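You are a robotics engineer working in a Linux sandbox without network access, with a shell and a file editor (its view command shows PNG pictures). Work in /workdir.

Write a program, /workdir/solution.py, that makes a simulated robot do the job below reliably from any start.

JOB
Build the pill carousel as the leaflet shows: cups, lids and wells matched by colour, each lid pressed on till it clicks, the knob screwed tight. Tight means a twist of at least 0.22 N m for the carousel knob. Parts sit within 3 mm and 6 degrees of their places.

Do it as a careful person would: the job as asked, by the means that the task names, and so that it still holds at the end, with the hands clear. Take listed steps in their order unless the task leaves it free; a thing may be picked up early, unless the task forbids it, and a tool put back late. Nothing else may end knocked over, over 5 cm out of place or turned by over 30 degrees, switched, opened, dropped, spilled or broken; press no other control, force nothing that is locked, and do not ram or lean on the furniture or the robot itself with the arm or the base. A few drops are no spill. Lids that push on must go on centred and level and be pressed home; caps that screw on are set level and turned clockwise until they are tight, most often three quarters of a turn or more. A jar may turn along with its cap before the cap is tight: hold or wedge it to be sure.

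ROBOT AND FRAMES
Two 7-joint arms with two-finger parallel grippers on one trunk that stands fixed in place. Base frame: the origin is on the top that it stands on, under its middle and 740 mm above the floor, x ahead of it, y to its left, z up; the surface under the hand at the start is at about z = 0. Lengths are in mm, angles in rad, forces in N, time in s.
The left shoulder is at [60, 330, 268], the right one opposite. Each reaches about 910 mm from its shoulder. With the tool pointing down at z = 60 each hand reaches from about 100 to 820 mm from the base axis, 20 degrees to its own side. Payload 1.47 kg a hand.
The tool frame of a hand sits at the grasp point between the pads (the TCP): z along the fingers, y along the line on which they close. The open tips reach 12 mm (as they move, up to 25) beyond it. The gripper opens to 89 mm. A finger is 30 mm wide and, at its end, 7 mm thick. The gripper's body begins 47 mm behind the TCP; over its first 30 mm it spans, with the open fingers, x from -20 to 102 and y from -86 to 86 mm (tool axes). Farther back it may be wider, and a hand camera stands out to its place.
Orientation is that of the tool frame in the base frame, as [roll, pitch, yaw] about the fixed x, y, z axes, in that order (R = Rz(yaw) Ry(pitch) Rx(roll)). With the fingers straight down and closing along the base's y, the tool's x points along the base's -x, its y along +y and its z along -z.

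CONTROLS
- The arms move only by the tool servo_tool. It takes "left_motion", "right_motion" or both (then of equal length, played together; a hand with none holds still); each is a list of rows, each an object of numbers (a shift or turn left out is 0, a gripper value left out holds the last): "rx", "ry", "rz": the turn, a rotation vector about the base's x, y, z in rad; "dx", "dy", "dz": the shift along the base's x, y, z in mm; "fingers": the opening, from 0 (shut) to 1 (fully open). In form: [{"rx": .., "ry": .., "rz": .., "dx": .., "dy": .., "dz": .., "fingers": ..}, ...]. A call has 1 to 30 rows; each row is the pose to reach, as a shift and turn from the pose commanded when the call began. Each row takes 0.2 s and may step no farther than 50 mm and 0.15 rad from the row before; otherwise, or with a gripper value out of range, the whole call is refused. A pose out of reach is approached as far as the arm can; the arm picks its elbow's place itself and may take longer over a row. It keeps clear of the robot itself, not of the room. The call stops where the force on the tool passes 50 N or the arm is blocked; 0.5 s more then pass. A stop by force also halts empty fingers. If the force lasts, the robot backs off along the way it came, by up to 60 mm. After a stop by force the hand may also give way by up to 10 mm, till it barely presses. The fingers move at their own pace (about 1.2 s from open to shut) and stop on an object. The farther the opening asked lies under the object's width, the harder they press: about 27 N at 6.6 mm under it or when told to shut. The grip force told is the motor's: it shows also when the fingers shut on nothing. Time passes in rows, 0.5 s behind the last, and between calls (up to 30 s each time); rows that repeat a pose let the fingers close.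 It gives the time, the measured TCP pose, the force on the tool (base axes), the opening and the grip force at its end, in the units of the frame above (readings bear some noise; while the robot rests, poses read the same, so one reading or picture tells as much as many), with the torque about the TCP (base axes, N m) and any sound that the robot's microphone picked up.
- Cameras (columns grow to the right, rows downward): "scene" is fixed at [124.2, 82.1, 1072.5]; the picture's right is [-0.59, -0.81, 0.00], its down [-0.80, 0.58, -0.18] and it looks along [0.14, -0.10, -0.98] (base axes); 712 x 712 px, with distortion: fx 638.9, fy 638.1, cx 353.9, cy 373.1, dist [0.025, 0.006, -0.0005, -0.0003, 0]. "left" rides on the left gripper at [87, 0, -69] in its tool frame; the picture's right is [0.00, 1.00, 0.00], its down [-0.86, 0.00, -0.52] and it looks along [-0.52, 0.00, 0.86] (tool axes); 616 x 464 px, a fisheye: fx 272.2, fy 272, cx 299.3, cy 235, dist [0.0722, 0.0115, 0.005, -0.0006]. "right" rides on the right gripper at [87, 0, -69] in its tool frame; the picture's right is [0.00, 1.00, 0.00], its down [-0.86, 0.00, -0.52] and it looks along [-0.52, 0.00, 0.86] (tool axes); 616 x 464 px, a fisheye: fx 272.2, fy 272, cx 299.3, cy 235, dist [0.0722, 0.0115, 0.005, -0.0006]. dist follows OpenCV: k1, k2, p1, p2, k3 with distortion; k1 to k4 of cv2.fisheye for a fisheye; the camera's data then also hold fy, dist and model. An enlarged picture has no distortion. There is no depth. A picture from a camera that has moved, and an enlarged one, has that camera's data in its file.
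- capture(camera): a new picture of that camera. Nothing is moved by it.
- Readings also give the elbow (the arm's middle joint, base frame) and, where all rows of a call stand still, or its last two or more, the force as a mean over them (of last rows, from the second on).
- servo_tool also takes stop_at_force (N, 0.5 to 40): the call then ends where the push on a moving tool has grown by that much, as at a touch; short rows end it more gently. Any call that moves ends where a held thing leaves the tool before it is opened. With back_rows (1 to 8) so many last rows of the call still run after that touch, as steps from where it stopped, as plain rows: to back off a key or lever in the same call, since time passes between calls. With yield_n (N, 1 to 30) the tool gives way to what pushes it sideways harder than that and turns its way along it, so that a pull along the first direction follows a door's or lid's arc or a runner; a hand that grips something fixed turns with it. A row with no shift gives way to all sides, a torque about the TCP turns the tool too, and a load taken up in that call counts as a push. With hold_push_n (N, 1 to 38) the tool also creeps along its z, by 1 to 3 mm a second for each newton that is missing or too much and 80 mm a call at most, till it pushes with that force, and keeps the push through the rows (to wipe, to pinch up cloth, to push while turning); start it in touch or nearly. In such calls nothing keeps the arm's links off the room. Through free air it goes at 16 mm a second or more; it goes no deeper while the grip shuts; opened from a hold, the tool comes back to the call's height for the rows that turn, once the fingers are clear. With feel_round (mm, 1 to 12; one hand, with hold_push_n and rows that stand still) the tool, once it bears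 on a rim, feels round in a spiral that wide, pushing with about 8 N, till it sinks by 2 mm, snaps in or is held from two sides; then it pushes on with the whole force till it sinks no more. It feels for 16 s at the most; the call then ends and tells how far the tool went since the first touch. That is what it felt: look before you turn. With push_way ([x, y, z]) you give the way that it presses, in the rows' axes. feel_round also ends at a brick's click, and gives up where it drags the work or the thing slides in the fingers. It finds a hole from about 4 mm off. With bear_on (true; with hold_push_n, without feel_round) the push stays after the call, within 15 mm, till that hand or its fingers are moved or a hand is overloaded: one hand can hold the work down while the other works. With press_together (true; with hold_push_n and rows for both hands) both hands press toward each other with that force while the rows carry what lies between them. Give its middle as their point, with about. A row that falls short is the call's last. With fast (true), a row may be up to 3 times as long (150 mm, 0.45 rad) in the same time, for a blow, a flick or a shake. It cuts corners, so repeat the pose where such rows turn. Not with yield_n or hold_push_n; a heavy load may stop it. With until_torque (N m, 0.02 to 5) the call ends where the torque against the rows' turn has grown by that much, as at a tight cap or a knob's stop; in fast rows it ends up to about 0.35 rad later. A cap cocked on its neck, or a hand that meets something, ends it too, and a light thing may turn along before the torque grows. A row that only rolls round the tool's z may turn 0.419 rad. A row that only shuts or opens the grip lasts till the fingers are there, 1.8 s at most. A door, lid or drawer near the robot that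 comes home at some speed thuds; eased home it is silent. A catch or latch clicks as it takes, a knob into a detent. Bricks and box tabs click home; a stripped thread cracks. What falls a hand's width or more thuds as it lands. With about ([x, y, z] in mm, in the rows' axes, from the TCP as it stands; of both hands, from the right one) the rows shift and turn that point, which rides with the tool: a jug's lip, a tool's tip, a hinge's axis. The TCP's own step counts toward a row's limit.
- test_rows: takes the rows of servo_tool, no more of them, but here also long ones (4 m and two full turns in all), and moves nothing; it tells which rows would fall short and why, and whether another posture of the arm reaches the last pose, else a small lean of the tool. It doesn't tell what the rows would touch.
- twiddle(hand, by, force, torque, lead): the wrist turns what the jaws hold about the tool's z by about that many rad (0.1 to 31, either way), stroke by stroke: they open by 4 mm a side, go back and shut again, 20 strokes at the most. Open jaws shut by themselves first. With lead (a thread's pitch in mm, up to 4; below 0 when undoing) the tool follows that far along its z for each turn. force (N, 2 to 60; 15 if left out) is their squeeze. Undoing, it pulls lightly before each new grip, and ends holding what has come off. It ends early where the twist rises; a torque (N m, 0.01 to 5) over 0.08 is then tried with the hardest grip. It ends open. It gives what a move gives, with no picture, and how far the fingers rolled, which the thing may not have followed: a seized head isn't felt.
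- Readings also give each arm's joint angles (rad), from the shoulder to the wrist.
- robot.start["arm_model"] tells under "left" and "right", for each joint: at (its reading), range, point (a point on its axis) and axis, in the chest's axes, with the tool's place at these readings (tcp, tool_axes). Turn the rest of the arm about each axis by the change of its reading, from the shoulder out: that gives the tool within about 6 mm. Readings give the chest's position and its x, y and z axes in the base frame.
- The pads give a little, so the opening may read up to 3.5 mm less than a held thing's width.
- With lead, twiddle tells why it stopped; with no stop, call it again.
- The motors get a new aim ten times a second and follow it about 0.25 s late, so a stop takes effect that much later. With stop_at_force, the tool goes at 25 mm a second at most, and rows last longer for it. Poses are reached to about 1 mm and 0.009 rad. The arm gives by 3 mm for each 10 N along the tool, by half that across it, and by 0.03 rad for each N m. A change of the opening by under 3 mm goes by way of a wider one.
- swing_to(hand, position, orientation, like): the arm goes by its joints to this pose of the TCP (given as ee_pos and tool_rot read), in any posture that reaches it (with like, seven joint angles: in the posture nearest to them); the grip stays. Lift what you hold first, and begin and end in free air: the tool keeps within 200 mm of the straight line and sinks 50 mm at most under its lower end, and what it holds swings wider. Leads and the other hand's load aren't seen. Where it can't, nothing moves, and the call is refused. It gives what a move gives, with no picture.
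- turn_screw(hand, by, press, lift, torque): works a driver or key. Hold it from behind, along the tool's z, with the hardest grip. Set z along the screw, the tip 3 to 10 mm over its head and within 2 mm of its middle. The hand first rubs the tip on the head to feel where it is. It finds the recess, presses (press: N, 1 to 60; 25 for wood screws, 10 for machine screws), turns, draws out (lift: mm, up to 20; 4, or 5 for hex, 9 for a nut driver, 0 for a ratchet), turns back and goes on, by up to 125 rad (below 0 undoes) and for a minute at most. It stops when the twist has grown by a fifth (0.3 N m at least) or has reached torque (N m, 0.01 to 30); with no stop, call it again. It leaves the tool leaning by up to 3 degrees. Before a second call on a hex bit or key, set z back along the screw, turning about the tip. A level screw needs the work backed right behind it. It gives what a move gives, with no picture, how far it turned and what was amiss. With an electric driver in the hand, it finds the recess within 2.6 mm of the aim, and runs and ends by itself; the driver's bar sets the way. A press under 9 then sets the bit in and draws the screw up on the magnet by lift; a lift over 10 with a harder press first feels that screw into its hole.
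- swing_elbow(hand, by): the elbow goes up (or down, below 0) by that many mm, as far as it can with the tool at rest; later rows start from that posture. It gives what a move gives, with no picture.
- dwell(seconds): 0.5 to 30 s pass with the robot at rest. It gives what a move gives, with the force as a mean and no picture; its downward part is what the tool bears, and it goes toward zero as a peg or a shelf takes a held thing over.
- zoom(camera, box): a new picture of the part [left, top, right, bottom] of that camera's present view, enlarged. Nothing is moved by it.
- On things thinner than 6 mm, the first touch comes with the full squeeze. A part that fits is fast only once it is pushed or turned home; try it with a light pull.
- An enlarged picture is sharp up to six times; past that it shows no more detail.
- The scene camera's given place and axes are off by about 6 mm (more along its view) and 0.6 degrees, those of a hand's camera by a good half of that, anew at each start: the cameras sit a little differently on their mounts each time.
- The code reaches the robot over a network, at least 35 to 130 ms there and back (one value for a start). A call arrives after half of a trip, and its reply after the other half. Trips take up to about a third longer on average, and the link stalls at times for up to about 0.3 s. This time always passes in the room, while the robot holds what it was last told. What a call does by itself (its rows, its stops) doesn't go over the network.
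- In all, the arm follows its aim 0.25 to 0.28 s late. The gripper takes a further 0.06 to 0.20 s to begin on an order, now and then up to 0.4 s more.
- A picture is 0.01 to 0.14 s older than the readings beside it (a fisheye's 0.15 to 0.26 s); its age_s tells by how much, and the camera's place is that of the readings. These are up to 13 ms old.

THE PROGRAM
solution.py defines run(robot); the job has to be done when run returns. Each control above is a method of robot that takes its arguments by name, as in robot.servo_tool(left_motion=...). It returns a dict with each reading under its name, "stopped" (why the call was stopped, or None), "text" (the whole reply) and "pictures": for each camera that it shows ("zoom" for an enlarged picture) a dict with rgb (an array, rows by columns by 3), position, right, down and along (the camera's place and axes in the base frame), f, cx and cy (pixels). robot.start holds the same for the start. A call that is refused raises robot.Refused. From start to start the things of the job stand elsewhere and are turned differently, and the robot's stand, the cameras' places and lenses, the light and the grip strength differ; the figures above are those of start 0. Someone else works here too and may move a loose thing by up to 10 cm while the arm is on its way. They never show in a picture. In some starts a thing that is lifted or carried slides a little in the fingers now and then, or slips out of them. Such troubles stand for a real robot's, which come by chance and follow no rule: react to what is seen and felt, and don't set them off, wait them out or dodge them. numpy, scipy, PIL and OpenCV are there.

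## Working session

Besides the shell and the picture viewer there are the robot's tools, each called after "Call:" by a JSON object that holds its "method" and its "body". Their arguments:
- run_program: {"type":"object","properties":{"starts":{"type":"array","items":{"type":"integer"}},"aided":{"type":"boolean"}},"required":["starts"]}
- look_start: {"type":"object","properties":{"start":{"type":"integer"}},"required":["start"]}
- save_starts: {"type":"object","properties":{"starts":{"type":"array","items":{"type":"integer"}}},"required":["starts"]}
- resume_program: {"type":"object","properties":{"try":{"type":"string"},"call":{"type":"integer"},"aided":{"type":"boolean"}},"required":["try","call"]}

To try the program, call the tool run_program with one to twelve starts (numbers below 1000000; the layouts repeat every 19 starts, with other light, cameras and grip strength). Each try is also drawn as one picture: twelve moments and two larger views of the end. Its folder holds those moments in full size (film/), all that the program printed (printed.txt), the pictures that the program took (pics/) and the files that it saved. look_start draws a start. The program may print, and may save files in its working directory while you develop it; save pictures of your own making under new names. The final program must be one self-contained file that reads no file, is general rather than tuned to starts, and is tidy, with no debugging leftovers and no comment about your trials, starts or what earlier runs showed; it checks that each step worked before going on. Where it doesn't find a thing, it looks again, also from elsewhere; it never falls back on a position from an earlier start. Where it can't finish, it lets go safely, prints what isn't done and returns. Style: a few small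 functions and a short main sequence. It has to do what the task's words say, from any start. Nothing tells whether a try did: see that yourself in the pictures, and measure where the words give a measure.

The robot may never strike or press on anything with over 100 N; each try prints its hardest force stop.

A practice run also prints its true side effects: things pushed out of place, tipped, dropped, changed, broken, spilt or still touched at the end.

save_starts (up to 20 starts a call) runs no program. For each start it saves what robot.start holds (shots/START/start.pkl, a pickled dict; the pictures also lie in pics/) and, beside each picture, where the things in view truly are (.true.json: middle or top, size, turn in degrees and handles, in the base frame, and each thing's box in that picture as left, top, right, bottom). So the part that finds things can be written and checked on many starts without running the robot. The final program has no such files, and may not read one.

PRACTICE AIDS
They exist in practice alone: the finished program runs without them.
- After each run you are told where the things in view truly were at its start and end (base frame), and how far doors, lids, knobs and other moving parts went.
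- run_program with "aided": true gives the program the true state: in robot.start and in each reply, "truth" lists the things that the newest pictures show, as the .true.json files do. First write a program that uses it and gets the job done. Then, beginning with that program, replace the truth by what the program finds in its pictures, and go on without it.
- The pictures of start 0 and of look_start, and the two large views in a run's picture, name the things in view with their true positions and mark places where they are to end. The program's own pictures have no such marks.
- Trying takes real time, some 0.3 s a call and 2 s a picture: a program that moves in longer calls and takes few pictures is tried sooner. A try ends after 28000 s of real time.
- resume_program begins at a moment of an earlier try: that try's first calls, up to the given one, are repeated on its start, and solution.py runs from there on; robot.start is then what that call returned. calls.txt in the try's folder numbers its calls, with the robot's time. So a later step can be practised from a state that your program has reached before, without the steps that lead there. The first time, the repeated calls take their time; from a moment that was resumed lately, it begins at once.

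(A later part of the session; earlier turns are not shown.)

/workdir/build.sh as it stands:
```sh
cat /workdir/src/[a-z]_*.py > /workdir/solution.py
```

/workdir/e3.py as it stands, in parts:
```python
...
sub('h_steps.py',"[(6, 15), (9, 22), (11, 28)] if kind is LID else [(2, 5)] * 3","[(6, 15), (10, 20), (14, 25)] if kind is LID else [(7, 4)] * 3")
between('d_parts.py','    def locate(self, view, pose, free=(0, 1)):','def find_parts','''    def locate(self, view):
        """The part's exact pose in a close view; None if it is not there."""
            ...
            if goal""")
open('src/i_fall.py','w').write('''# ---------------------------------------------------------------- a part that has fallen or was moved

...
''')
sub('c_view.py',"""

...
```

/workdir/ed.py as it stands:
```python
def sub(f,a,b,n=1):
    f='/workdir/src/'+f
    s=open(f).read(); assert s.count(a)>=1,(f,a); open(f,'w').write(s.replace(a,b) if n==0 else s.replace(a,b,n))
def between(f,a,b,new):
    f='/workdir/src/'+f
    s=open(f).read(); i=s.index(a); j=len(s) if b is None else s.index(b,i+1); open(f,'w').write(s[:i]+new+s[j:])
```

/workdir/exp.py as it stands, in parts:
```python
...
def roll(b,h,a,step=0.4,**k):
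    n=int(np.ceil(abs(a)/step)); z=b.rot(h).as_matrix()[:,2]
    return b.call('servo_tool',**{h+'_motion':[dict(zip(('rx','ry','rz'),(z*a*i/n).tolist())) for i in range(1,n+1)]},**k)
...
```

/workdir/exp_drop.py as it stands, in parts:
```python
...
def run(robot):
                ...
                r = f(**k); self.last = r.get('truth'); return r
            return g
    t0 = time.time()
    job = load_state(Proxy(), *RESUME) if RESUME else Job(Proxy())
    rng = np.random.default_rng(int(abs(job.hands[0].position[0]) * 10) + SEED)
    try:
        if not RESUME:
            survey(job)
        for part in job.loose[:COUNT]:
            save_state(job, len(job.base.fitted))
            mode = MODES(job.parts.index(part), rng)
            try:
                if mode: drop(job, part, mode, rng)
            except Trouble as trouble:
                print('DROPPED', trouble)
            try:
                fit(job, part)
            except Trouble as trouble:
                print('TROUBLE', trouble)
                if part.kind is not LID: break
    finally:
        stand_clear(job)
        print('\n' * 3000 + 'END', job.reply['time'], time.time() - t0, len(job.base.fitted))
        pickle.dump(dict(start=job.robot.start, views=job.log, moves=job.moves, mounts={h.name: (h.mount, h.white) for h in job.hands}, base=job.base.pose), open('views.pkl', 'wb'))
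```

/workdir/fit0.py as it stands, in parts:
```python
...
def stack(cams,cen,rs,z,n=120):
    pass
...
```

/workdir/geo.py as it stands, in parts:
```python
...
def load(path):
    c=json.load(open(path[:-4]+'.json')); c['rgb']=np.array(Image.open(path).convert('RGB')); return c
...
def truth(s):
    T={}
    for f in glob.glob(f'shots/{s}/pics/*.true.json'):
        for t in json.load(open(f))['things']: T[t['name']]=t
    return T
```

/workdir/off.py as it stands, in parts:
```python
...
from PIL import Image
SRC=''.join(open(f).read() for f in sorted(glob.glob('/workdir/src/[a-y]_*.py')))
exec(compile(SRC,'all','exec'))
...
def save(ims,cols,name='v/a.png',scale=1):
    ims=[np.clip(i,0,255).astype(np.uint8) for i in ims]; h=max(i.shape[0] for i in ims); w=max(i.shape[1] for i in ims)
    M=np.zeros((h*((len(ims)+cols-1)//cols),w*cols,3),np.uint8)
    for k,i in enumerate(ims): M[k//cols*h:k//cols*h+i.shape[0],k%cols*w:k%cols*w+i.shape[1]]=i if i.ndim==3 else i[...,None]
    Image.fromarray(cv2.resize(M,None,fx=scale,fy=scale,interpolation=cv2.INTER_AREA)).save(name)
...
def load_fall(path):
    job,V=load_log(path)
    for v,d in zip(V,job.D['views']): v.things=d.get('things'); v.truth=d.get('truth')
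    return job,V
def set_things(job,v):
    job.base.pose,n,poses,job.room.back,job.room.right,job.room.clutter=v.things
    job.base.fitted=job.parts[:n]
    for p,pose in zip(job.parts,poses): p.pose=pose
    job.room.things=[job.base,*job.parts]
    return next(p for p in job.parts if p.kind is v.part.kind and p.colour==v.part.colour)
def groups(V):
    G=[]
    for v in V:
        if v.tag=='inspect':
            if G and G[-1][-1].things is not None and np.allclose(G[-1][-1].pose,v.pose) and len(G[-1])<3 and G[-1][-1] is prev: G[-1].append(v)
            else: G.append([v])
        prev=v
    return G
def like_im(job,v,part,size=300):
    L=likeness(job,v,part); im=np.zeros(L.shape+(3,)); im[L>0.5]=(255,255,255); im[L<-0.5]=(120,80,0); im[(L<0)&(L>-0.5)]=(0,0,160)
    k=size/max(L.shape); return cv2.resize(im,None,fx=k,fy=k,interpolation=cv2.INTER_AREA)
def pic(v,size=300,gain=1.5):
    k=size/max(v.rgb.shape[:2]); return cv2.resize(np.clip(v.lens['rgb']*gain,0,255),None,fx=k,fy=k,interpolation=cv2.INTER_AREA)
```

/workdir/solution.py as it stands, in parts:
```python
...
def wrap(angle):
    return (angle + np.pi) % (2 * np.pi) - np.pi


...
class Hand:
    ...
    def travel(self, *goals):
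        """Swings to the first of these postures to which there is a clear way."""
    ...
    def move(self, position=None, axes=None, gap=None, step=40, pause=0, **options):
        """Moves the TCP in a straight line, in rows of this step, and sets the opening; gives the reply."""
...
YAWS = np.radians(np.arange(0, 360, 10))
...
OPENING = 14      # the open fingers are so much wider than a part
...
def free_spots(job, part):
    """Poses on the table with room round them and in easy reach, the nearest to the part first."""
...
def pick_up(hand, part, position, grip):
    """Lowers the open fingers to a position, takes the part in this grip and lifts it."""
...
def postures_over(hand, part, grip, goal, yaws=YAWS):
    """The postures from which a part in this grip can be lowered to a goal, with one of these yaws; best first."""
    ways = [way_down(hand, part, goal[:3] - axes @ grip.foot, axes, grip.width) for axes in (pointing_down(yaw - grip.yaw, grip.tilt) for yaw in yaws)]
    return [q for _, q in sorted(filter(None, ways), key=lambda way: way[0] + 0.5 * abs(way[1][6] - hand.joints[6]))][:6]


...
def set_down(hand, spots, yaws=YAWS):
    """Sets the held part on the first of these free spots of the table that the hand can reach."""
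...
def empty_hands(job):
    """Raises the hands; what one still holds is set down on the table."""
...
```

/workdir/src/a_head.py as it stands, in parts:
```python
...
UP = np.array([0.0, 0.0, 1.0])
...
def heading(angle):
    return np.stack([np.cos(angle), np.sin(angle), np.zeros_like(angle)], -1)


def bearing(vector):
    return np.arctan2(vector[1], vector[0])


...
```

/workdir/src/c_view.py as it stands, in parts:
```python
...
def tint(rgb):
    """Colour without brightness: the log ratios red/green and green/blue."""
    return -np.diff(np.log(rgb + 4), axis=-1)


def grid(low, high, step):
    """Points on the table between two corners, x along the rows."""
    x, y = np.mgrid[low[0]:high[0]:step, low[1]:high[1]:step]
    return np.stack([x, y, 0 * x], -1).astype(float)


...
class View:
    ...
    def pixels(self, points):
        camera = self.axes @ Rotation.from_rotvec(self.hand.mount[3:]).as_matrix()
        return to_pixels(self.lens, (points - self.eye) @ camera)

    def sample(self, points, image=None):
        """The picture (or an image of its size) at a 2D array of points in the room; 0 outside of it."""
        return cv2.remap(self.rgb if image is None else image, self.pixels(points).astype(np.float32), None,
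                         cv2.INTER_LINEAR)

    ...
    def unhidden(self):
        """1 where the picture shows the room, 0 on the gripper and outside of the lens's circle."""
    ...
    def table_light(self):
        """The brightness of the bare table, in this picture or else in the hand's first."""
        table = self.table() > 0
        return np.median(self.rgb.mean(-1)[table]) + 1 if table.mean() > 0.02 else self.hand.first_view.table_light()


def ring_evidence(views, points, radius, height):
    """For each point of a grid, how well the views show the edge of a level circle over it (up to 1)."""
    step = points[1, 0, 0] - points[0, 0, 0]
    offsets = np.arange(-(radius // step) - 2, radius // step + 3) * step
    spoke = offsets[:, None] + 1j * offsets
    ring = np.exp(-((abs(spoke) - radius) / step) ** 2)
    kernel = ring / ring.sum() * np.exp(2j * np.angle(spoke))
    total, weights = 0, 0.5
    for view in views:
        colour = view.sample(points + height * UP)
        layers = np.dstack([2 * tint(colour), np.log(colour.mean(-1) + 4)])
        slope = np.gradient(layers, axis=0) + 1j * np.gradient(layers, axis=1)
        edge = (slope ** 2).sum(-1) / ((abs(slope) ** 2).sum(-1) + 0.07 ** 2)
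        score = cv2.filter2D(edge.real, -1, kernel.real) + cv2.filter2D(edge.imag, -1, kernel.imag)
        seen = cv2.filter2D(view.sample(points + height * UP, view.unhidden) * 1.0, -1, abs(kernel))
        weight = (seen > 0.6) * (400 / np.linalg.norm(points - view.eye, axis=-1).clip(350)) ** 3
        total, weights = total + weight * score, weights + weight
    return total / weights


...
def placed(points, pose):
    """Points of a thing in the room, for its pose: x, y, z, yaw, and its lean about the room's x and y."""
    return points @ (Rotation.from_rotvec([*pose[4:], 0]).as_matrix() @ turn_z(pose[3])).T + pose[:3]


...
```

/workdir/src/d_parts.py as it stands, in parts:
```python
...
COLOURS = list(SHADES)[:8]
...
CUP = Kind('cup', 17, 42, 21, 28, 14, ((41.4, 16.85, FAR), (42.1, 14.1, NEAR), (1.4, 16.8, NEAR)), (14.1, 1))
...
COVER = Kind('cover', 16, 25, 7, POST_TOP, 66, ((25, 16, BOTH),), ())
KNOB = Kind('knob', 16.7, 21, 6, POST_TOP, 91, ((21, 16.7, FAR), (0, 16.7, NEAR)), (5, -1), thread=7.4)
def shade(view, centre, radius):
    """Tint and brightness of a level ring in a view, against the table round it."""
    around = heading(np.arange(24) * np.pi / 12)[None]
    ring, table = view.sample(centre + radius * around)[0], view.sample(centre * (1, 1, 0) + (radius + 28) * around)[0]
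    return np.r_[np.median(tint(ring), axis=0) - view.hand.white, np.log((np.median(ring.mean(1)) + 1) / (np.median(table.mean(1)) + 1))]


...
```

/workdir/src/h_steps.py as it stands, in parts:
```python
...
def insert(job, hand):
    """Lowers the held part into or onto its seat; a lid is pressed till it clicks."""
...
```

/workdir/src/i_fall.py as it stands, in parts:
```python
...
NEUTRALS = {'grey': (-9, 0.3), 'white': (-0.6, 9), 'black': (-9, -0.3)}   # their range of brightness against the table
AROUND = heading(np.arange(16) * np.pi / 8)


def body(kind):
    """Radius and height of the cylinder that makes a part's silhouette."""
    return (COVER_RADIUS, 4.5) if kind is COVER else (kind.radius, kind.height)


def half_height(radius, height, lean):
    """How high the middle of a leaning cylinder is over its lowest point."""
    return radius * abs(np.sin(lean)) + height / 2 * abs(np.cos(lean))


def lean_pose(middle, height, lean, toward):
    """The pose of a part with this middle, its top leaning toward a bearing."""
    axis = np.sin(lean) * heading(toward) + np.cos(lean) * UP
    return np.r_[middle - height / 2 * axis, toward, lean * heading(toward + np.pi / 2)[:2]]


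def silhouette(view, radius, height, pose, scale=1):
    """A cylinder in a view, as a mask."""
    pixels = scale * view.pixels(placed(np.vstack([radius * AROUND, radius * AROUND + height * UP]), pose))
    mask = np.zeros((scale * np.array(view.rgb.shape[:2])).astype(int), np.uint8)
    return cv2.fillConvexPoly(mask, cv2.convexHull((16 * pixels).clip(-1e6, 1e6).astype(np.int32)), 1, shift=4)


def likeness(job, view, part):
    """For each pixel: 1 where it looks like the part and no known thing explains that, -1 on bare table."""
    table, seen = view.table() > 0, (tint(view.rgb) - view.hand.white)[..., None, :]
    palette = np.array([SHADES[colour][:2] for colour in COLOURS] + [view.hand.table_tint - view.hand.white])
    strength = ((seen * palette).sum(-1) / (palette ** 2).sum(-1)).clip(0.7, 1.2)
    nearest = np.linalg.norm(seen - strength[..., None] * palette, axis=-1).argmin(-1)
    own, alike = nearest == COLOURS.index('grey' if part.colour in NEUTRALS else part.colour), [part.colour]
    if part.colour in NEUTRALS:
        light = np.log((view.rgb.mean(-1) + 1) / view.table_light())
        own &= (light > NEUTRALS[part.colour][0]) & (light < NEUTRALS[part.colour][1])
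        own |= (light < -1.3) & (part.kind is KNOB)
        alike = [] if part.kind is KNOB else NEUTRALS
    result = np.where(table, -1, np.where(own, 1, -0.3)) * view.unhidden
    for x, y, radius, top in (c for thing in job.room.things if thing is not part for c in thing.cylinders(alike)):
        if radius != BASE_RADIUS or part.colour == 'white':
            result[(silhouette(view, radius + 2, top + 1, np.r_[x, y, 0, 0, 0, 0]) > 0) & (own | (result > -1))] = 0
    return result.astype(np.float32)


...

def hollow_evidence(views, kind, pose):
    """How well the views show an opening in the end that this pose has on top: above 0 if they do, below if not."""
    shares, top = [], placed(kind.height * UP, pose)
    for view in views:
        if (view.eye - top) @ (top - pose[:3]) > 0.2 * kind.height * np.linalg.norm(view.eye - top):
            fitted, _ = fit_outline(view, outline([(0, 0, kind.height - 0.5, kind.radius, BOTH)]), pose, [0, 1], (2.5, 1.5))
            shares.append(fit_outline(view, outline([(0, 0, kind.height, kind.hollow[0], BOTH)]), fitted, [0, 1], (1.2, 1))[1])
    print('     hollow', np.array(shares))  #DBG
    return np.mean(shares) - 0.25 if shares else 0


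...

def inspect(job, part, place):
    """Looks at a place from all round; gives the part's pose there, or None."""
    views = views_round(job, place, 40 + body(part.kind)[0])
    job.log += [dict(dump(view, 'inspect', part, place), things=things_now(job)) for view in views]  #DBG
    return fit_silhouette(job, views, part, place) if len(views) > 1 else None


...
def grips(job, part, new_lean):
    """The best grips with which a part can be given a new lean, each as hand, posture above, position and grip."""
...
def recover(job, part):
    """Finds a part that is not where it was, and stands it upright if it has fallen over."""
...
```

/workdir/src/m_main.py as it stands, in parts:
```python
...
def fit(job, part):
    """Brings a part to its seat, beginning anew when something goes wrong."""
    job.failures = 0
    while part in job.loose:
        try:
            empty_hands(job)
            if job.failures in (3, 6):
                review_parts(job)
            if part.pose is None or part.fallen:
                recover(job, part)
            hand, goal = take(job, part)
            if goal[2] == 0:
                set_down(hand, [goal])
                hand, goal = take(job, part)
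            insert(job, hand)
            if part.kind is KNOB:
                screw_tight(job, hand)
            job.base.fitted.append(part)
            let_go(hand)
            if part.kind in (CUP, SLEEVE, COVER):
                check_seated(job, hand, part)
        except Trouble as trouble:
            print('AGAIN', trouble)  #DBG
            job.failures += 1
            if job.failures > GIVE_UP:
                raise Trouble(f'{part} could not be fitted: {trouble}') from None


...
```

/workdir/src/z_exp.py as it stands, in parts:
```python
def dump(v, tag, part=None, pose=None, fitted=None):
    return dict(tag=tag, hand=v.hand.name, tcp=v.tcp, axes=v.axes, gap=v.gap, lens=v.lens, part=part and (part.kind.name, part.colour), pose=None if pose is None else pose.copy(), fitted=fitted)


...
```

```bash
cd /workdir; export OMP_NUM_THREADS=1; cat /tmp/a0 /tmp/a1 | grep -c True; cat > /tmp/e.py <<'E'
import sys; sys.path.insert(0,'/workdir')
from ed import *
sub('d_parts.py','''[0]
    return np.r_[np.median(tint(ring)''','''[0]
    ring = ring[ring.min(1).argsort()[:8]]   # the third with the least glare
    return np.r_[np.median(tint(ring)''')
E
python /tmp/e.py; cat > t15.py <<'E'
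from off import *
import glob,sys
ims=[]
for path in sorted(glob.glob('runs/033_*')):
    job,V=load_fall(path)
    for g in groups(V):
        if str(g[0].part) in ('the grey cup','the white sleeve'):
            part=set_things(job,g[0]); print(path[-2:],part,g[0].truth['centre'],g[0].truth['tilt'],len(g),g[0].hand.table_tint-g[0].hand.white)
            ims+=[pic(v,200) for v in g[:2]]+[like_im(job,g[0],part,200)]
save(ims,6)
E
python t15.py
```

```text
18
31 the grey cup [293.0, -195.0, 35.0] 0 3 [0.24 0.4 ]
31 the white sleeve [314.0, -31.0, 12.0] 90 3 [0.24 0.4 ]
33 the grey cup [307.0, 471.0, 17.0] 90 3 [0.24 0.42]
33 the white sleeve [469.0, 85.0, 12.0] 90 3 [0.24 0.42]
34 the grey cup [347.0, 5.0, 31.0] 90 3 [0.24 0.43]
34 the white sleeve [445.0, 215.0, 12.0] 90 3 [0.24 0.43]
35 the grey cup [215.0, 194.0, 21.0] 0 3 [0.24 0.42]
36 the grey cup [252.0, -261.0, 49.0] 0 3 [0.24 0.41]
36 the white sleeve [299.0, -252.0, 32.0] 75 3 [0.24 0.41]
37 the grey cup [175.0, -575.0, 21.0] 0 3 [0.24 0.41]
37 the white sleeve [480.0, -50.0, 12.0] 90 3 [0.24 0.41]
```

View /workdir/v/a.png

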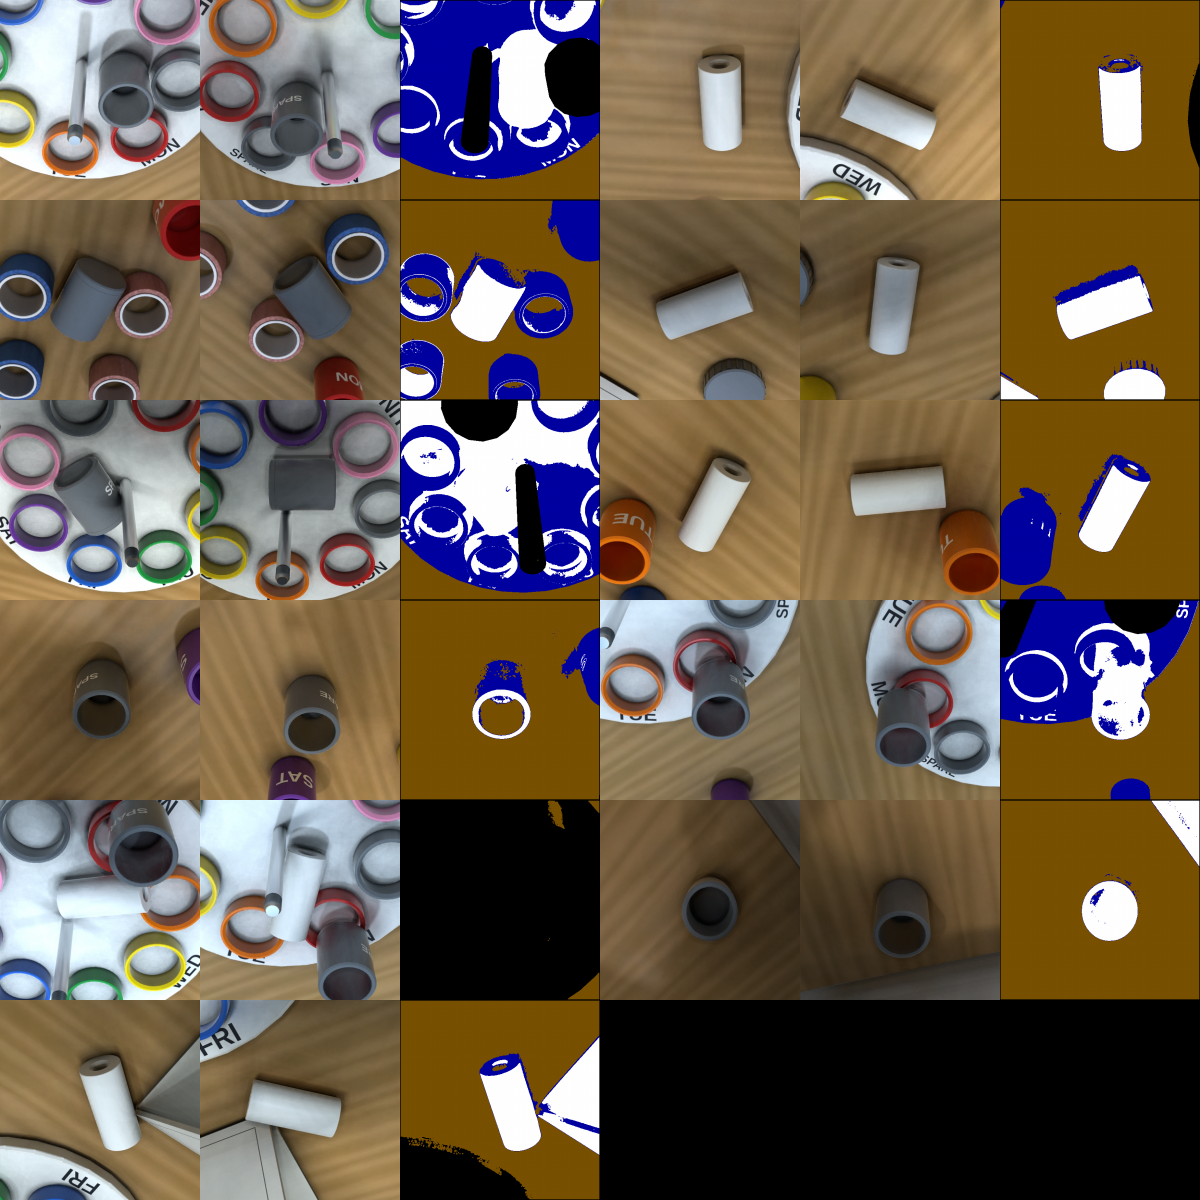

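```bash
cd /workdir; export OMP_NUM_THREADS=1; cat > /tmp/e.py <<'E'
import sys; sys.path.insert(0,'/workdir')
from ed import *
sub('c_view.py','''def ring_evidence(''','''def edge_field(colour):
    """The edges of an image as complex numbers: their strength (up to 1), and twice their normal's angle from axis 0."""
    layers = np.dstack([2 * tint(colour), np.log(colour.mean(-1) + 4)])
    slope = np.gradient(layers, axis=0) + 1j * np.gradient(layers, axis=1)
    return (slope ** 2).sum(-1) / ((abs(slope) ** 2).sum(-1) + 0.07 ** 2)


def ring_evidence(''')
between('c_view.py','        colour = view.sample(points + height * UP)','        score = cv2','        edge = edge_field(view.sample(points + height * UP))\n')
f='i_fall.py'
between(f,'def half_height(','def likeness(','''def half_height(radius, height, lean):
    """How high the middle of a leaning cylinder is over its lowest point."""
    return radius * abs(np.sin(lean)) + height / 2 * abs(np.cos(lean))


def lean_pose(middle, height, lean, toward):
    """The pose of a part with this middle, its top leaning toward a bearing."""
    axis = np.sin(lean) * heading(toward) + np.cos(lean) * UP
    return np.r_[middle - height / 2 * axis, toward, lean * heading(toward + np.pi / 2)[:2]]


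def contour(view, middle, axis, radius, height):
    """Points round the silhouettes that cylinders, given as rows of middles and axes, have in a view."""
    half, side = np.linspace(0, np.pi, 14), np.linspace(1, -1, 6)[1:-1]
    angle, level = np.r_[half, [np.pi] * 4, half + np.pi, [0] * 4], np.r_[[1] * 14, side, [-1] * 14, -side]
    axis = axis * np.sign(((view.eye - middle) * axis).sum(1, keepdims=True))
    across = np.cross(axis, middle - view.eye)
    across /= np.linalg.norm(across, axis=1, keepdims=True) + 1e-9
    weights = np.c_[radius * np.cos(angle), radius * np.sin(angle), level * height / 2]
    return middle[:, None] + weights @ np.stack([across, np.cross(across, axis), axis], 1)


''')
sub(f,"AROUND = heading(np.arange(16) * np.pi / 8)\n","")
sub(f,'''    own, alike = nearest == COLOURS.index('grey' if part.colour in NEUTRALS else part.colour), [part.colour]
    if part.colour in NEUTRALS:
        light = np.log((view.rgb.mean(-1) + 1) / view.table_light())
''','''    own, alike = nearest == COLOURS.index('grey' if part.colour in NEUTRALS else part.colour), [part.colour]
    other = np.where(table, -1, -0.3)
    if part.colour in NEUTRALS:
        light = np.log((view.rgb.mean(-1) + 1) / view.table_light())
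        other[light < -0.4] = 0   # their shaded sides take on the table's tint
''')
sub(f,"result = np.where(table, -1, np.where(own, 1, -0.3)) * view.unhidden","result = np.where(own & ~table, 1, other) * view.unhidden")
sub(f,"        own |= (light < -1.3) & (part.kind is KNOB)\n","        if part.kind is KNOB:\n            own, table = own | (light < -1.3), table & (light > -1.3)\n")
sub(f,"            result[(silhouette(view, radius + 2, top + 1, np.r_[x, y, 0, 0, 0, 0]) > 0) & (own | (result > -1))] = 0\n",
"""            pixels = view.pixels(contour(view, np.array([[x, y, top / 2]]), UP[None], radius + 2, top + 2)).clip(-1e4, 1e4)
            result[(cv2.fillPoly(np.uint8(0 * table), pixels.astype(np.int32), 1) > 0) & (result > -1)] = 0
""")
between(f,'def hollow_evidence(','def inspect(','''def edge_images(view):
    """A close view's edges, as two layers each: sharp, and with a wide halo that leads a search to them."""
    edge = edge_field(cv2.resize(view.rgb, None, fx=0.25, fy=0.25, interpolation=cv2.INTER_AREA))
    sharp = np.float32(np.dstack([edge.real, edge.imag]))
    return [cv2.resize(image, view.rgb.shape[1::-1]) * view.unhidden[..., None] for image in (sharp, 2 * cv2.GaussianBlur(sharp, (0, 0), 3))]


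def edge_support(view, edges, loops):
    """For each closed row of points: how much of it lies along these edges (up to 1)."""
    step = (view.pixels(np.roll(loops, 1, 1)) - view.pixels(np.roll(loops, -1, 1))) @ (1, -1j) + 1e-9
    return ((view.sample(loops, edges) @ (1, 1j) * step.conj() ** 2).real / abs(step)).sum(1) / abs(step).sum(1)


def hollow_evidence(views, kind, pose):
    """How well the views show an opening in the end that this pose has on top: above 0 if they do, below if not."""
    top, around = placed(kind.height * UP, pose), heading(np.arange(32) * np.pi / 16)
    rings = np.array([placed(kind.hollow[0] * around + (x, y, kind.height + z), pose) for x, y, z in product((-0.7, 0, 0.7), repeat=3)])
    facing = np.array([(view.eye - top) @ (top - pose[:3]) / kind.height / np.linalg.norm(view.eye - top) for view in views]).clip(0)
    support = np.array([edge_support(view, edge_images(view)[0], rings).max() for view in views])
    print('     hollow', support[facing > 0], facing[facing > 0])  #DBG
    return facing ** 2 @ (support - 0.3)


def fit_silhouette(job, views, part, place):
    """The part's pose in these close views of a place, standing, lying or anyhow; None if it is not there."""
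    radius, height = body(part.kind)
    images = [(view, cv2.GaussianBlur(likeness(job, view, part), (0, 0), 4), *edge_images(view)) for view in views]

    def middle(x, y, lift, lean, toward):
        return np.stack([x, y, lift + half_height(radius, height, lean)], -1)

    def evidence(values):
        """For columns of values: the likeness inside and round the silhouettes, and their support by sharp and wide edges."""
        centre, axis = middle(*values), np.sin(values[3])[:, None] * heading(values[4]) + np.cos(values[3])[:, None] * UP
        rows = []
        for view, colour, *edges in images:
            loop, inner, core, outer = (contour(view, centre, axis, k * radius + more, k * height + 2 * more)
                                        for k, more in ((1, 0), (1, -2), (0.5, 0), (1, 4)))
            rows.append([view.sample(np.hstack([inner, core[:, ::2]]), colour).mean(1), view.sample(outer, colour).clip(0).mean(1),
                         *(edge_support(view, image, loop) for image in edges)])
        return np.mean(rows, axis=0)

    reach = [(place[k] - 30 - radius / 3, place[k] + 30 + radius / 3) for k in (0, 1)]
    attitudes = [(1, (0, 0), (0, 0), (0, 0)), (0.93, (0, 70), (0, 0.7 if part.kind is COVER else np.pi / 2), (-4, 4))]
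    attitudes += [(1, (0, 0), (np.pi / 2, np.pi / 2), (-2, 2))] * (part.kind is not COVER)
    fits = [(weight, differential_evolution(lambda values: -np.dot((0.7, -0.4, 1, 1), evidence(values)), reach + bounds, 'rand1bin', seed=0,
                                            popsize=30, maxiter=150, tol=0.003, polish=False, vectorized=True, updating='deferred'))
            for weight, *bounds in attitudes]
    values = min(fits, key=lambda fit: fit[0] * fit[1].fun)[1].x
    inside, beside, support, _ = evidence(values[:, None])[:, 0]
    print('  silhouette', part, len(views), values, np.array([-fit.fun for _, fit in fits]), 'inside %.2f beside %.2f support %.2f' % (inside, beside, support))  #DBG
    if support < 0.45 or inside - beside < 0.1:
        return None
    poses = [lean_pose(middle(*values), height, *way) for way in (values[3:], (np.pi - values[3], np.pi + values[4]))]
    if part.kind.hollow and part.kind.hollow[1] * np.subtract(*(hollow_evidence(views, part.kind, pose) for pose in poses)) < 0:
        return poses[1]
    return poses[0]


''')
E
python /tmp/e.py; cat > t16.py <<'E'
from off import *
import glob,sys,io,contextlib,re
ims=[]
paths=sorted(sum([glob.glob('runs/'+p) for p in sys.argv[2:]],[]))
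n=0
for path in paths:
    job,V=load_fall(path)
    for g in groups(V):
        n+=1
        if n%2!=int(sys.argv[1]) or len(g)<2: continue
        part=set_things(job,g[0]); t=time.time(); buf=io.StringIO()
        with contextlib.redirect_stdout(buf): pose=fit_silhouette(job,g,part,g[0].pose)
        T=g[0].truth; r,h=body(part.kind); txt=buf.getvalue()
        near=T and np.linalg.norm((g[0].pose-T['centre'])[:2])<40
        print(path[5:8],path[-2:],part.colour[:4],part.kind.name,('T tilt %d'%T['tilt'] if near else 'T none' if T else '?'),'|',
              'None' if pose is None else 'err %.1f lean %.0f'%(np.linalg.norm(placed(h/2*UP,pose)-T['centre']) if T else -1,np.degrees(np.linalg.norm(pose[4:]))),
              re.sub(' +',' ',re.sub(r'silhouette the \w+ \w+ \d \[.*?\]','',txt.replace('\n',''))).replace('inside','i').replace('beside','b').replace('support','s').replace('hollow','h'),'%.0fs'%(time.time()-t),flush=True)
E
python t16.py 0 033_* '033_*' > /tmp/a0 & python t16.py 1 '033_*' > /tmp/a1; wait; cat /tmp/a0 /tmp/a1 | sort -k4,4 -k3,3
```

```text
Traceback (most recent call last):
Traceback (most recent call last):
TypeError: fit_silhouette.<locals>.<lambda>() takes 1 positional argument but 9 were given

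The above exception was the direct cause of the following exception:

Traceback (most recent call last):
TypeError: fit_silhouette.<locals>.<lambda>() takes 1 positional argument but 9 were given
    self._mapwrapper(self.func, parameters_pop[0:S])
    ~~~~~~~~~~~~~~~~^^^^^^^^^^^^^^^^^^^^^^^^^^^^^^^^
    raise TypeError("The map-like callable must be of the"
                    " form f(func, iterable)") from e
TypeError: The map-like callable must be of the form f(func, iterable)

The above exception was the direct cause of the following exception:

Traceback (most recent call last):

The above exception was the direct cause of the following exception:

Traceback (most recent call last):
TypeError: The map-like callable must be of the form f(func, iterable)

The above exception was the direct cause of the following exception:

Traceback (most recent call last):
  File "/workdir/t16.py", line 12, in <module>
    with contextlib.redirect_stdout(buf): pose=fit_silhouette(job,g,part,g[0].pose)
                                               ~~~~~~~~~~~~~~^^^^^^^^^^^^^^^^^^^^^^
  File "all", line 1186, in fit_silhouette
RuntimeError: The map-like callable must be of the form f(func, iterable), returning a sequence of numbers the same length as 'iterable'
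  File "/workdir/t16.py", line 12, in <module>
    with contextlib.redirect_stdout(buf): pose=fit_silhouette(job,g,part,g[0].pose)
                                               ~~~~~~~~~~~~~~^^^^^^^^^^^^^^^^^^^^^^
  File "all", line 1186, in fit_silhouette
    return fun(*args, **kwargs)
    ret = solver.solve()
    self._calculate_population_energies(
    ~~~~~~~~~~~~~~~~~~~~~~~~~~~~~~~~~~~^
        self.population[self.feasible]))
        ^^^^^^^^^^^^^^^^^^^^^^^^^^^^^^^
    raise RuntimeError(
    ...<2 lines>...
    ) from e
RuntimeError: The map-like callable must be of the form f(func, iterable), returning a sequence of numbers the same length as 'iterable'
```

```bash
cd /workdir; export OMP_NUM_THREADS=1; sed -i "s/reach + bounds, 'rand1bin', seed=0/reach + bounds, strategy='rand1bin', seed=0/" src/i_fall.py; (python t16.py 0 '033_*' > /tmp/a0 & python t16.py 1 '033_*' > /tmp/a1; wait) 2>&1 | tail -3; cat /tmp/a0 /tmp/a1 | sort -k4,4 -k3,3
```

```text
033 31 whit cover T tilt 0 | err 10.8 lean 0  [1.9 1.9] i 0.39 b 0.00 s 0.78 2s
033 34 whit cover T tilt 0 | err 10.8 lean 0  [1.87 1.88] i 0.28 b 0.00 s 0.79 2s
033 36 whit cover T tilt 0 | err 10.8 lean 0  [1.95 1.95] i 0.33 b 0.00 s 0.80 2s
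033 37 whit cover T tilt 33 | err 9.7 lean 33  [0.82 1.44] i 0.31 b 0.11 s 0.68 2s
033 31 grey cup T tilt 0 | err 2.2 lean 2  [1.19 1.83 0.96] i 0.74 b 0.26 s 0.67 h [0.87 0.68 0.79] [0.83 0.8 0.86] h [] [] 3s
033 33 grey cup T tilt 90 | err 0.9 lean 90  [0.76 2.05 2.05] i 0.75 b 0.03 s 0.74 h [0.57] [0.39] h [0.83] [0.37] 3s
033 34 grey cup T tilt 90 | err 1.3 lean 90  [0.95 1.54 1.1 ] i 0.80 b 0.32 s 0.56 h [0.72] [0.37] h [0.28] [0.39] 3s
033 35 grey cup T tilt 0 | err 0.5 lean 0  [1.99 1.99 0.65] i 0.31 b 0.00 s 0.84 h [0.94 0.94 0.92] [0.84 0.82 0.9 ] h [] [] 3s
033 36 grey cup T tilt 0 | err 0.9 lean 2  [1.26 1.85 1.24] i 0.82 b 0.14 s 0.65 h [0.93 0.93 0.89] [0.81 0.79 0.92] h [] [] 3s
033 37 grey cup T tilt 0 | err 0.6 lean 0  [2.43 2.44 1.24] i 0.73 b 0.00 s 0.85 h [0.9 0.93 0.87] [0.99 0.82 0.99] h [] [] 2s
033 31 oran cup T tilt 90 | err 0.3 lean 90  [1.01 2.38 2.44] i 0.92 b 0.01 s 0.86 h [0.47] [0.59] h [0.88] [0.03] 2s
033 33 oran cup T tilt 0 | err 0.7 lean 0  [2.62 2.61 0.91] i 0.95 b 0.00 s 0.91 h [0.89 0.85 0.9 ] [0.83 0.82 0.82] h [] [] 3s
033 34 oran cup T tilt 0 | err 0.3 lean 0  [2.59 2.59 0.87] i 0.96 b 0.00 s 0.91 h [0.87 0.87 0.88] [0.84 0.83 0.82] h [] [] 3s
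033 35 oran cup T tilt 90 | err 0.3 lean 90  [1.01 2.54 2.54] i 0.97 b 0.00 s 0.89 h [0.86 0.82] [0.15 0.19] h [0.87] [0.31] 3s
033 36 oran cup T tilt 90 | err 0.8 lean 90  [0.85 2.33 2.33] i 0.91 b 0.00 s 0.80 h [0.55] [0.48] h [0.77 0.86] [0.14 0.19] 3s
033 37 oran cup T tilt 0 | None  [0.88 1.85 1.07] i 0.02 b 0.00 s 0.86 3s
033 31 pink cup T tilt 90 | err 0.3 lean 90  [0.93 2.35 2.35] i 0.91 b 0.00 s 0.84 h [0.56] [0.45] h [0.89 0.77] [0.27 0.1 ] 3s
033 33 pink cup T tilt 90 | err 0.3 lean 90  [0.85 2.41 2.42] i 0.96 b 0.00 s 0.87 h [0.88] [0.27] h [0.79] [0.23] 3s
033 34 pink cup T tilt 90 | err 0.6 lean 90  [1.21 2.32 2.33] i 0.87 b 0.00 s 0.83 h [0.42] [0.59] h [0.87 0.86] [0.21 0.3 ] 3s
033 35 pink cup T tilt 90 | err 0.4 lean 90  [0.93 2.42 2.44] i 0.97 b 0.00 s 0.88 h [0.88 0.83] [0.3 0.12] h [0.58] [0.43] 3s
033 36 pink cup T tilt 91 | err 0.4 lean 90  [1.44 2. 2. ] i 0.85 b 0.00 s 0.72 h [0.6] [0.37] h [0.86 0.89] [0.14 0.22] 3s
033 37 pink cup T tilt 33 | err 1.0 lean 31  [1.2 2.47 1.12] i 0.90 b 0.00 s 0.89 h [0.92 0.93 0.87] [0.52 0.76 0.89] h [] [] 2s
033 31 oran lid T tilt 37 | err 0.6 lean 144  [1.54 2.28 1.2 ] i 0.91 b 0.03 s 0.84 h [0.4 0.7 0.32] [0.82 0.36 0.84] h [] [] 3s
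033 33 oran lid T tilt 0 | err 0.7 lean 180  [2.58 2.58 1.12] i 0.99 b 0.00 s 0.89 h [0.29 0.32 0.37] [0.86 0.87 0.86] h [] [] 2s
033 34 oran lid T tilt 0 | err 0.8 lean 0  [2.63 2.63 1.13] i 1.00 b 0.00 s 0.90 h [0.43 0.17 0.2 ] [0.77 0.99 0.93] h [] [] 2s
033 35 oran lid T tilt 0 | err 0.5 lean 180  [2.5 2.49 1.12] i 0.85 b 0.00 s 0.89 h [0.32 0.3 0.36] [0.93 0.85 0.87] h [] [] 2s
033 36 oran lid T tilt 0 | err 0.8 lean 0  [2.57 2.56 1.09] i 0.99 b 0.00 s 0.89 h [0.3 0.16 0.32] [0.86 0.93 0.86] h [] [] 2s
033 37 oran lid T tilt 63 | err 1.1 lean 118  [1.17 2. 1.11] i 0.76 b 0.00 s 0.74 h [0.64 0.43] [0.51 0.68] h [0.43] [0.04] 3s
033 31 whit sleeve T tilt 90 | err 0.6 lean 90  [0.61 2.24 2.2 ] i 0.67 b 0.00 s 0.84 3s
033 33 whit sleeve T tilt 90 | err 0.7 lean 90  [0.56 2.37 2.34] i 0.77 b 0.00 s 0.89 3s
033 34 whit sleeve T tilt 90 | err 0.8 lean 90  [0.66 2.39 2.35] i 0.78 b 0.00 s 0.88 3s
033 36 whit sleeve T tilt 75 | None  [0.34 0.62 0.5 ] i 0.00 b 0.00 s 0.24 4s
033 37 whit sleeve T tilt 90 | err 0.4 lean 90  [0.5 2.01 2.31] i 0.80 b 0.05 s 0.88 3s
```

```bash
cd /workdir; export OMP_NUM_THREADS=1; cat > t17.py <<'E'
from off import *
import glob,sys,io,contextlib,re,os
paths=sorted(sum([glob.glob('runs/'+p) for p in sys.argv[1:]],[]))
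C=pickle.load(open('/tmp/ends.pkl','rb')) if os.path.exists('/tmp/ends.pkl') else {}
for path in paths:
    job,V=load_fall(path)
    for n,g in enumerate(groups(V)):
        if len(g)<2 or not g[0].part.kind.hollow or (path,n) in C: continue
        part=set_things(job,g[0])
        with contextlib.redirect_stdout(io.StringIO()): C[path,n]=fit_silhouette(job,g,part,g[0].pose)
pickle.dump(C,open('/tmp/ends.pkl','wb'))
E
python t17.py '033_*'; cat > t18.py <<'E'
from off import *
import sys
C=pickle.load(open('/tmp/ends.pkl','rb')); ims=[]
for path in sorted({p for p,n in C if sys.argv[1] in p}):
    job,V=load_fall(path); G=groups(V)
    for (p,n),pose in C.items():
        if p!=path or pose is None: continue
        g=G[n]; kind=g[0].part.kind; lean=np.linalg.norm(pose[4:])
        if kind is CUP and lean<1: continue
        mid=placed(kind.height/2*UP,pose); best=[]
        for P in (pose,lean_pose(mid,kind.height,np.pi-lean,pose[3]+np.pi)):
            top=placed(kind.height*UP,P)
            for v in g:
                f=(v.eye-top)@(top-P[:3])/kind.height/np.linalg.norm(v.eye-top)
                if f>0.2: best.append((f,v,P))
        for f,v,P in sorted(best,key=lambda b:-b[0])[:2]:
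            pts=placed((grid((-24,-24),(24,24),0.4)+kind.height*UP).reshape(-1,3),P).reshape(120,120,3)
            im=v.sample(pts); im=im*200/np.percentile(im,98); im=np.ascontiguousarray(np.clip(im,0,255).astype(np.uint8)); cv2.putText(im,'%.2f'%f,(2,12),0,0.45,(255,255,255)); ims.append(im)
save(ims,10)
E
python t18.py 033
```

```text
(no output)
```

View /workdir/v/a.png

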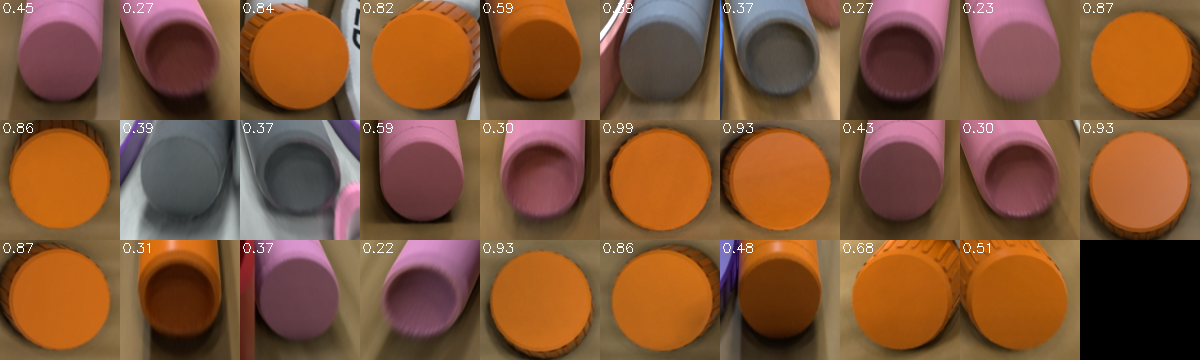

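```bash
cd /workdir; export OMP_NUM_THREADS=1; cat > /tmp/e.py <<'E'
import sys; sys.path.insert(0,'/workdir')
from ed import *
f='i_fall.py'
between(f,'def hollow_evidence(','def fit_silhouette(','''def hollow_evidence(views, kind, pose):
    """How well the views show a dark opening in the end that this pose has on top: above 0 if they do, below if not."""
    top, around = placed(kind.height * UP, pose), heading(np.arange(32) * np.pi / 16)
    rings = placed(np.vstack([(kind.hollow[0] + more) * around + kind.height * UP for more in (-2, 1)]), pose).reshape(2, -1, 3)
    facing = np.array([(view.eye - top) @ (top - pose[:3]) / kind.height / np.linalg.norm(view.eye - top) for view in views])
    darker = np.array([np.median(np.diff(np.log(view.sample(rings).mean(-1) + 4), axis=0)) for view in views])
    print('     hollow', darker[facing > 0.1], facing[facing > 0.1])  #DBG
    return (facing - 0.1).clip(0) @ (darker.clip(0, 0.15) - 0.05)


''')
sub(f,"if support < 0.45 or inside - beside < 0.1:","if support + (inside - beside) / 2 < 0.7 or inside < -0.05:")
E
python /tmp/e.py; cat > t19.py <<'E'
from off import *
import sys
C=pickle.load(open('/tmp/ends.pkl','rb')); ims=[]
for path in sorted({p for p,n in C if sys.argv[1] in p}):
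    job,V=load_fall(path); G=groups(V)
    for (p,n),pose in C.items():
        if p!=path or pose is None: continue
        g=G[n]; kind=g[0].part.kind; lean=np.linalg.norm(pose[4:]); mid=placed(kind.height/2*UP,pose)
        import io,contextlib; buf=io.StringIO()
        with contextlib.redirect_stdout(buf): e=[hollow_evidence(g,kind,P) for P in (pose,lean_pose(mid,kind.height,np.pi-lean,pose[3]+np.pi))]
        print(path[-2:],g[0].part,'lean %.0f'%np.degrees(lean),g[0].truth and g[0].truth['tilt'],'%.3f'%(e[0]-e[1]),' '.join(buf.getvalue().split()).replace('hollow','h'))
E
python t19.py 033 | sort -k4,4
python - <<'E'
s=open('exp_drop.py').read()
i=s.index("        for part in job.loose[:COUNT]:"); j=s.index("    finally:")
s=s[:i]+'''        for k in PARTS:
            part = job.parts[k]
            try:
                print('FLIP', part)
                for lean in np.pi / 2, np.pi:
                    spots = free_spots(job, part)[:40:10]
                    hand, above, position, grip, spot, yaw = next((*plan, spot, yaw) for plan in grips(job, part, lean) for spot in spots for yaw in rng.permutation(YAWS[::4]) if postures_over(plan[0], part, plan[3], spot, [yaw])
                        and (lean > 3 or grips(job, replace(part, pose=lean_pose(spot[:3] + part.kind.radius * UP, part.kind.height, lean, yaw)), np.pi)))
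                    hand.travel(above); hand.move(gap=grip.width + OPENING, pause=2)
                    pick_up(hand, part, position, grip); set_down(hand, [spot], [yaw])
                    if lean < 3:
                        pose = inspect(job, part, spot[:3] + 15 * UP)
                        if pose is None or abs(np.linalg.norm(pose[4:]) - np.pi / 2) > 0.1: break
                        print('  expected toward %.0f' % np.degrees(wrap(yaw)))
                        part.pose = lean_pose(placed(part.kind.height / 2 * UP, pose), part.kind.height, np.pi / 2, pose[3] + np.pi * (np.cos(pose[3] - yaw) < 0))
            except (Trouble, StopIteration) as trouble:
                print('NOFLIP', trouble)
            print('RECOVER', part)
            for _ in range(2):
                try:
                    empty_hands(job); recover(job, part); break
                except Trouble as trouble:
                    print('AGAIN', trouble)
'''+s[j:]
open('exp_flip.py','w').write(s)
E
sh build.sh; cat exp_flip.py >> solution.py; echo "SEED, PARTS = 0, (15, 18, 12, 4)" >> solution.py; python -c "import ast;ast.parse(open('solution.py').read());print('ok')"
```

```text
31 the grey cup lean 2 0 0.219 h [0.44 0.16 0.33] [0.83 0.8 0.86] h [] []
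31 the orange cup lean 90 90 -0.021 h [0.01] [0.59] h [] []
31 the pink cup lean 90 90 -0.032 h [0.01] [0.45] h [0.4] [0.27]
33 the grey cup lean 90 90 0.035 h [0.12] [0.37] h [-0.01] [0.39]
33 the orange cup lean 0 0 0.218 h [1.04 0.67 1.09] [0.83 0.82 0.82] h [] []
33 the pink cup lean 90 90 0.024 h [0.47] [0.27] h [-0.01] [0.23]
34 the grey cup lean 90 90 0.033 h [0.12] [0.37] h [-0.01] [0.39]
34 the orange cup lean 0 0 0.219 h [1.02 0.91 0.9 ] [0.84 0.83 0.82] h [] []
34 the pink cup lean 90 90 0.042 h [0.37 0.09] [0.21 0.3 ] h [0.] [0.59]
35 the grey cup lean 0 0 0.226 h [0.71 0.98 0.82] [0.84 0.82 0.9 ] h [] []
35 the orange cup lean 90 90 0.029 h [0.39] [0.31] h [-0.01 -0. ] [0.15 0.19]
35 the pink cup lean 90 90 0.039 h [0.25 0.25] [0.3 0.12] h [0.] [0.43]
36 the grey cup lean 2 0 0.221 h [0.85 0.67 0.65] [0.81 0.79 0.92] h [] []
36 the orange cup lean 90 90 -0.026 h [0.01] [0.48] h [0.09 0.24] [0.14 0.19]
36 the pink cup lean 90 91 -0.029 h [-0.02] [0.37] h [0.27 0.31] [0.14 0.22]
37 the grey cup lean 0 0 0.250 h [0.69 0.77 0.75] [0.99 0.82 0.99] h [] []
37 the pink cup lean 31 33 0.187 h [0.61 0.97 0.82] [0.52 0.76 0.89] h [] []
31 the orange lid lean 144 37 0.084 h [] [] h [ 0. -0.01 -0.02] [0.82 0.36 0.84]
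33 the orange lid lean 180 0 0.103 h [] [] h [ 0.02 -0. -0.01] [0.86 0.87 0.86]
34 the orange lid lean 0 0 -0.107 h [0. 0.01 0.01] [0.77 0.99 0.93] h [] []
35 the orange lid lean 180 0 0.107 h [] [] h [-0. 0.01 0. ] [0.93 0.85 0.87]
36 the orange lid lean 0 0 -0.111 h [ 0. 0.01 -0.01] [0.86 0.93 0.86] h [] []
37 the orange lid lean 118 63 0.041 h [] [] h [0.01 0.01] [0.51 0.68]
ok
```

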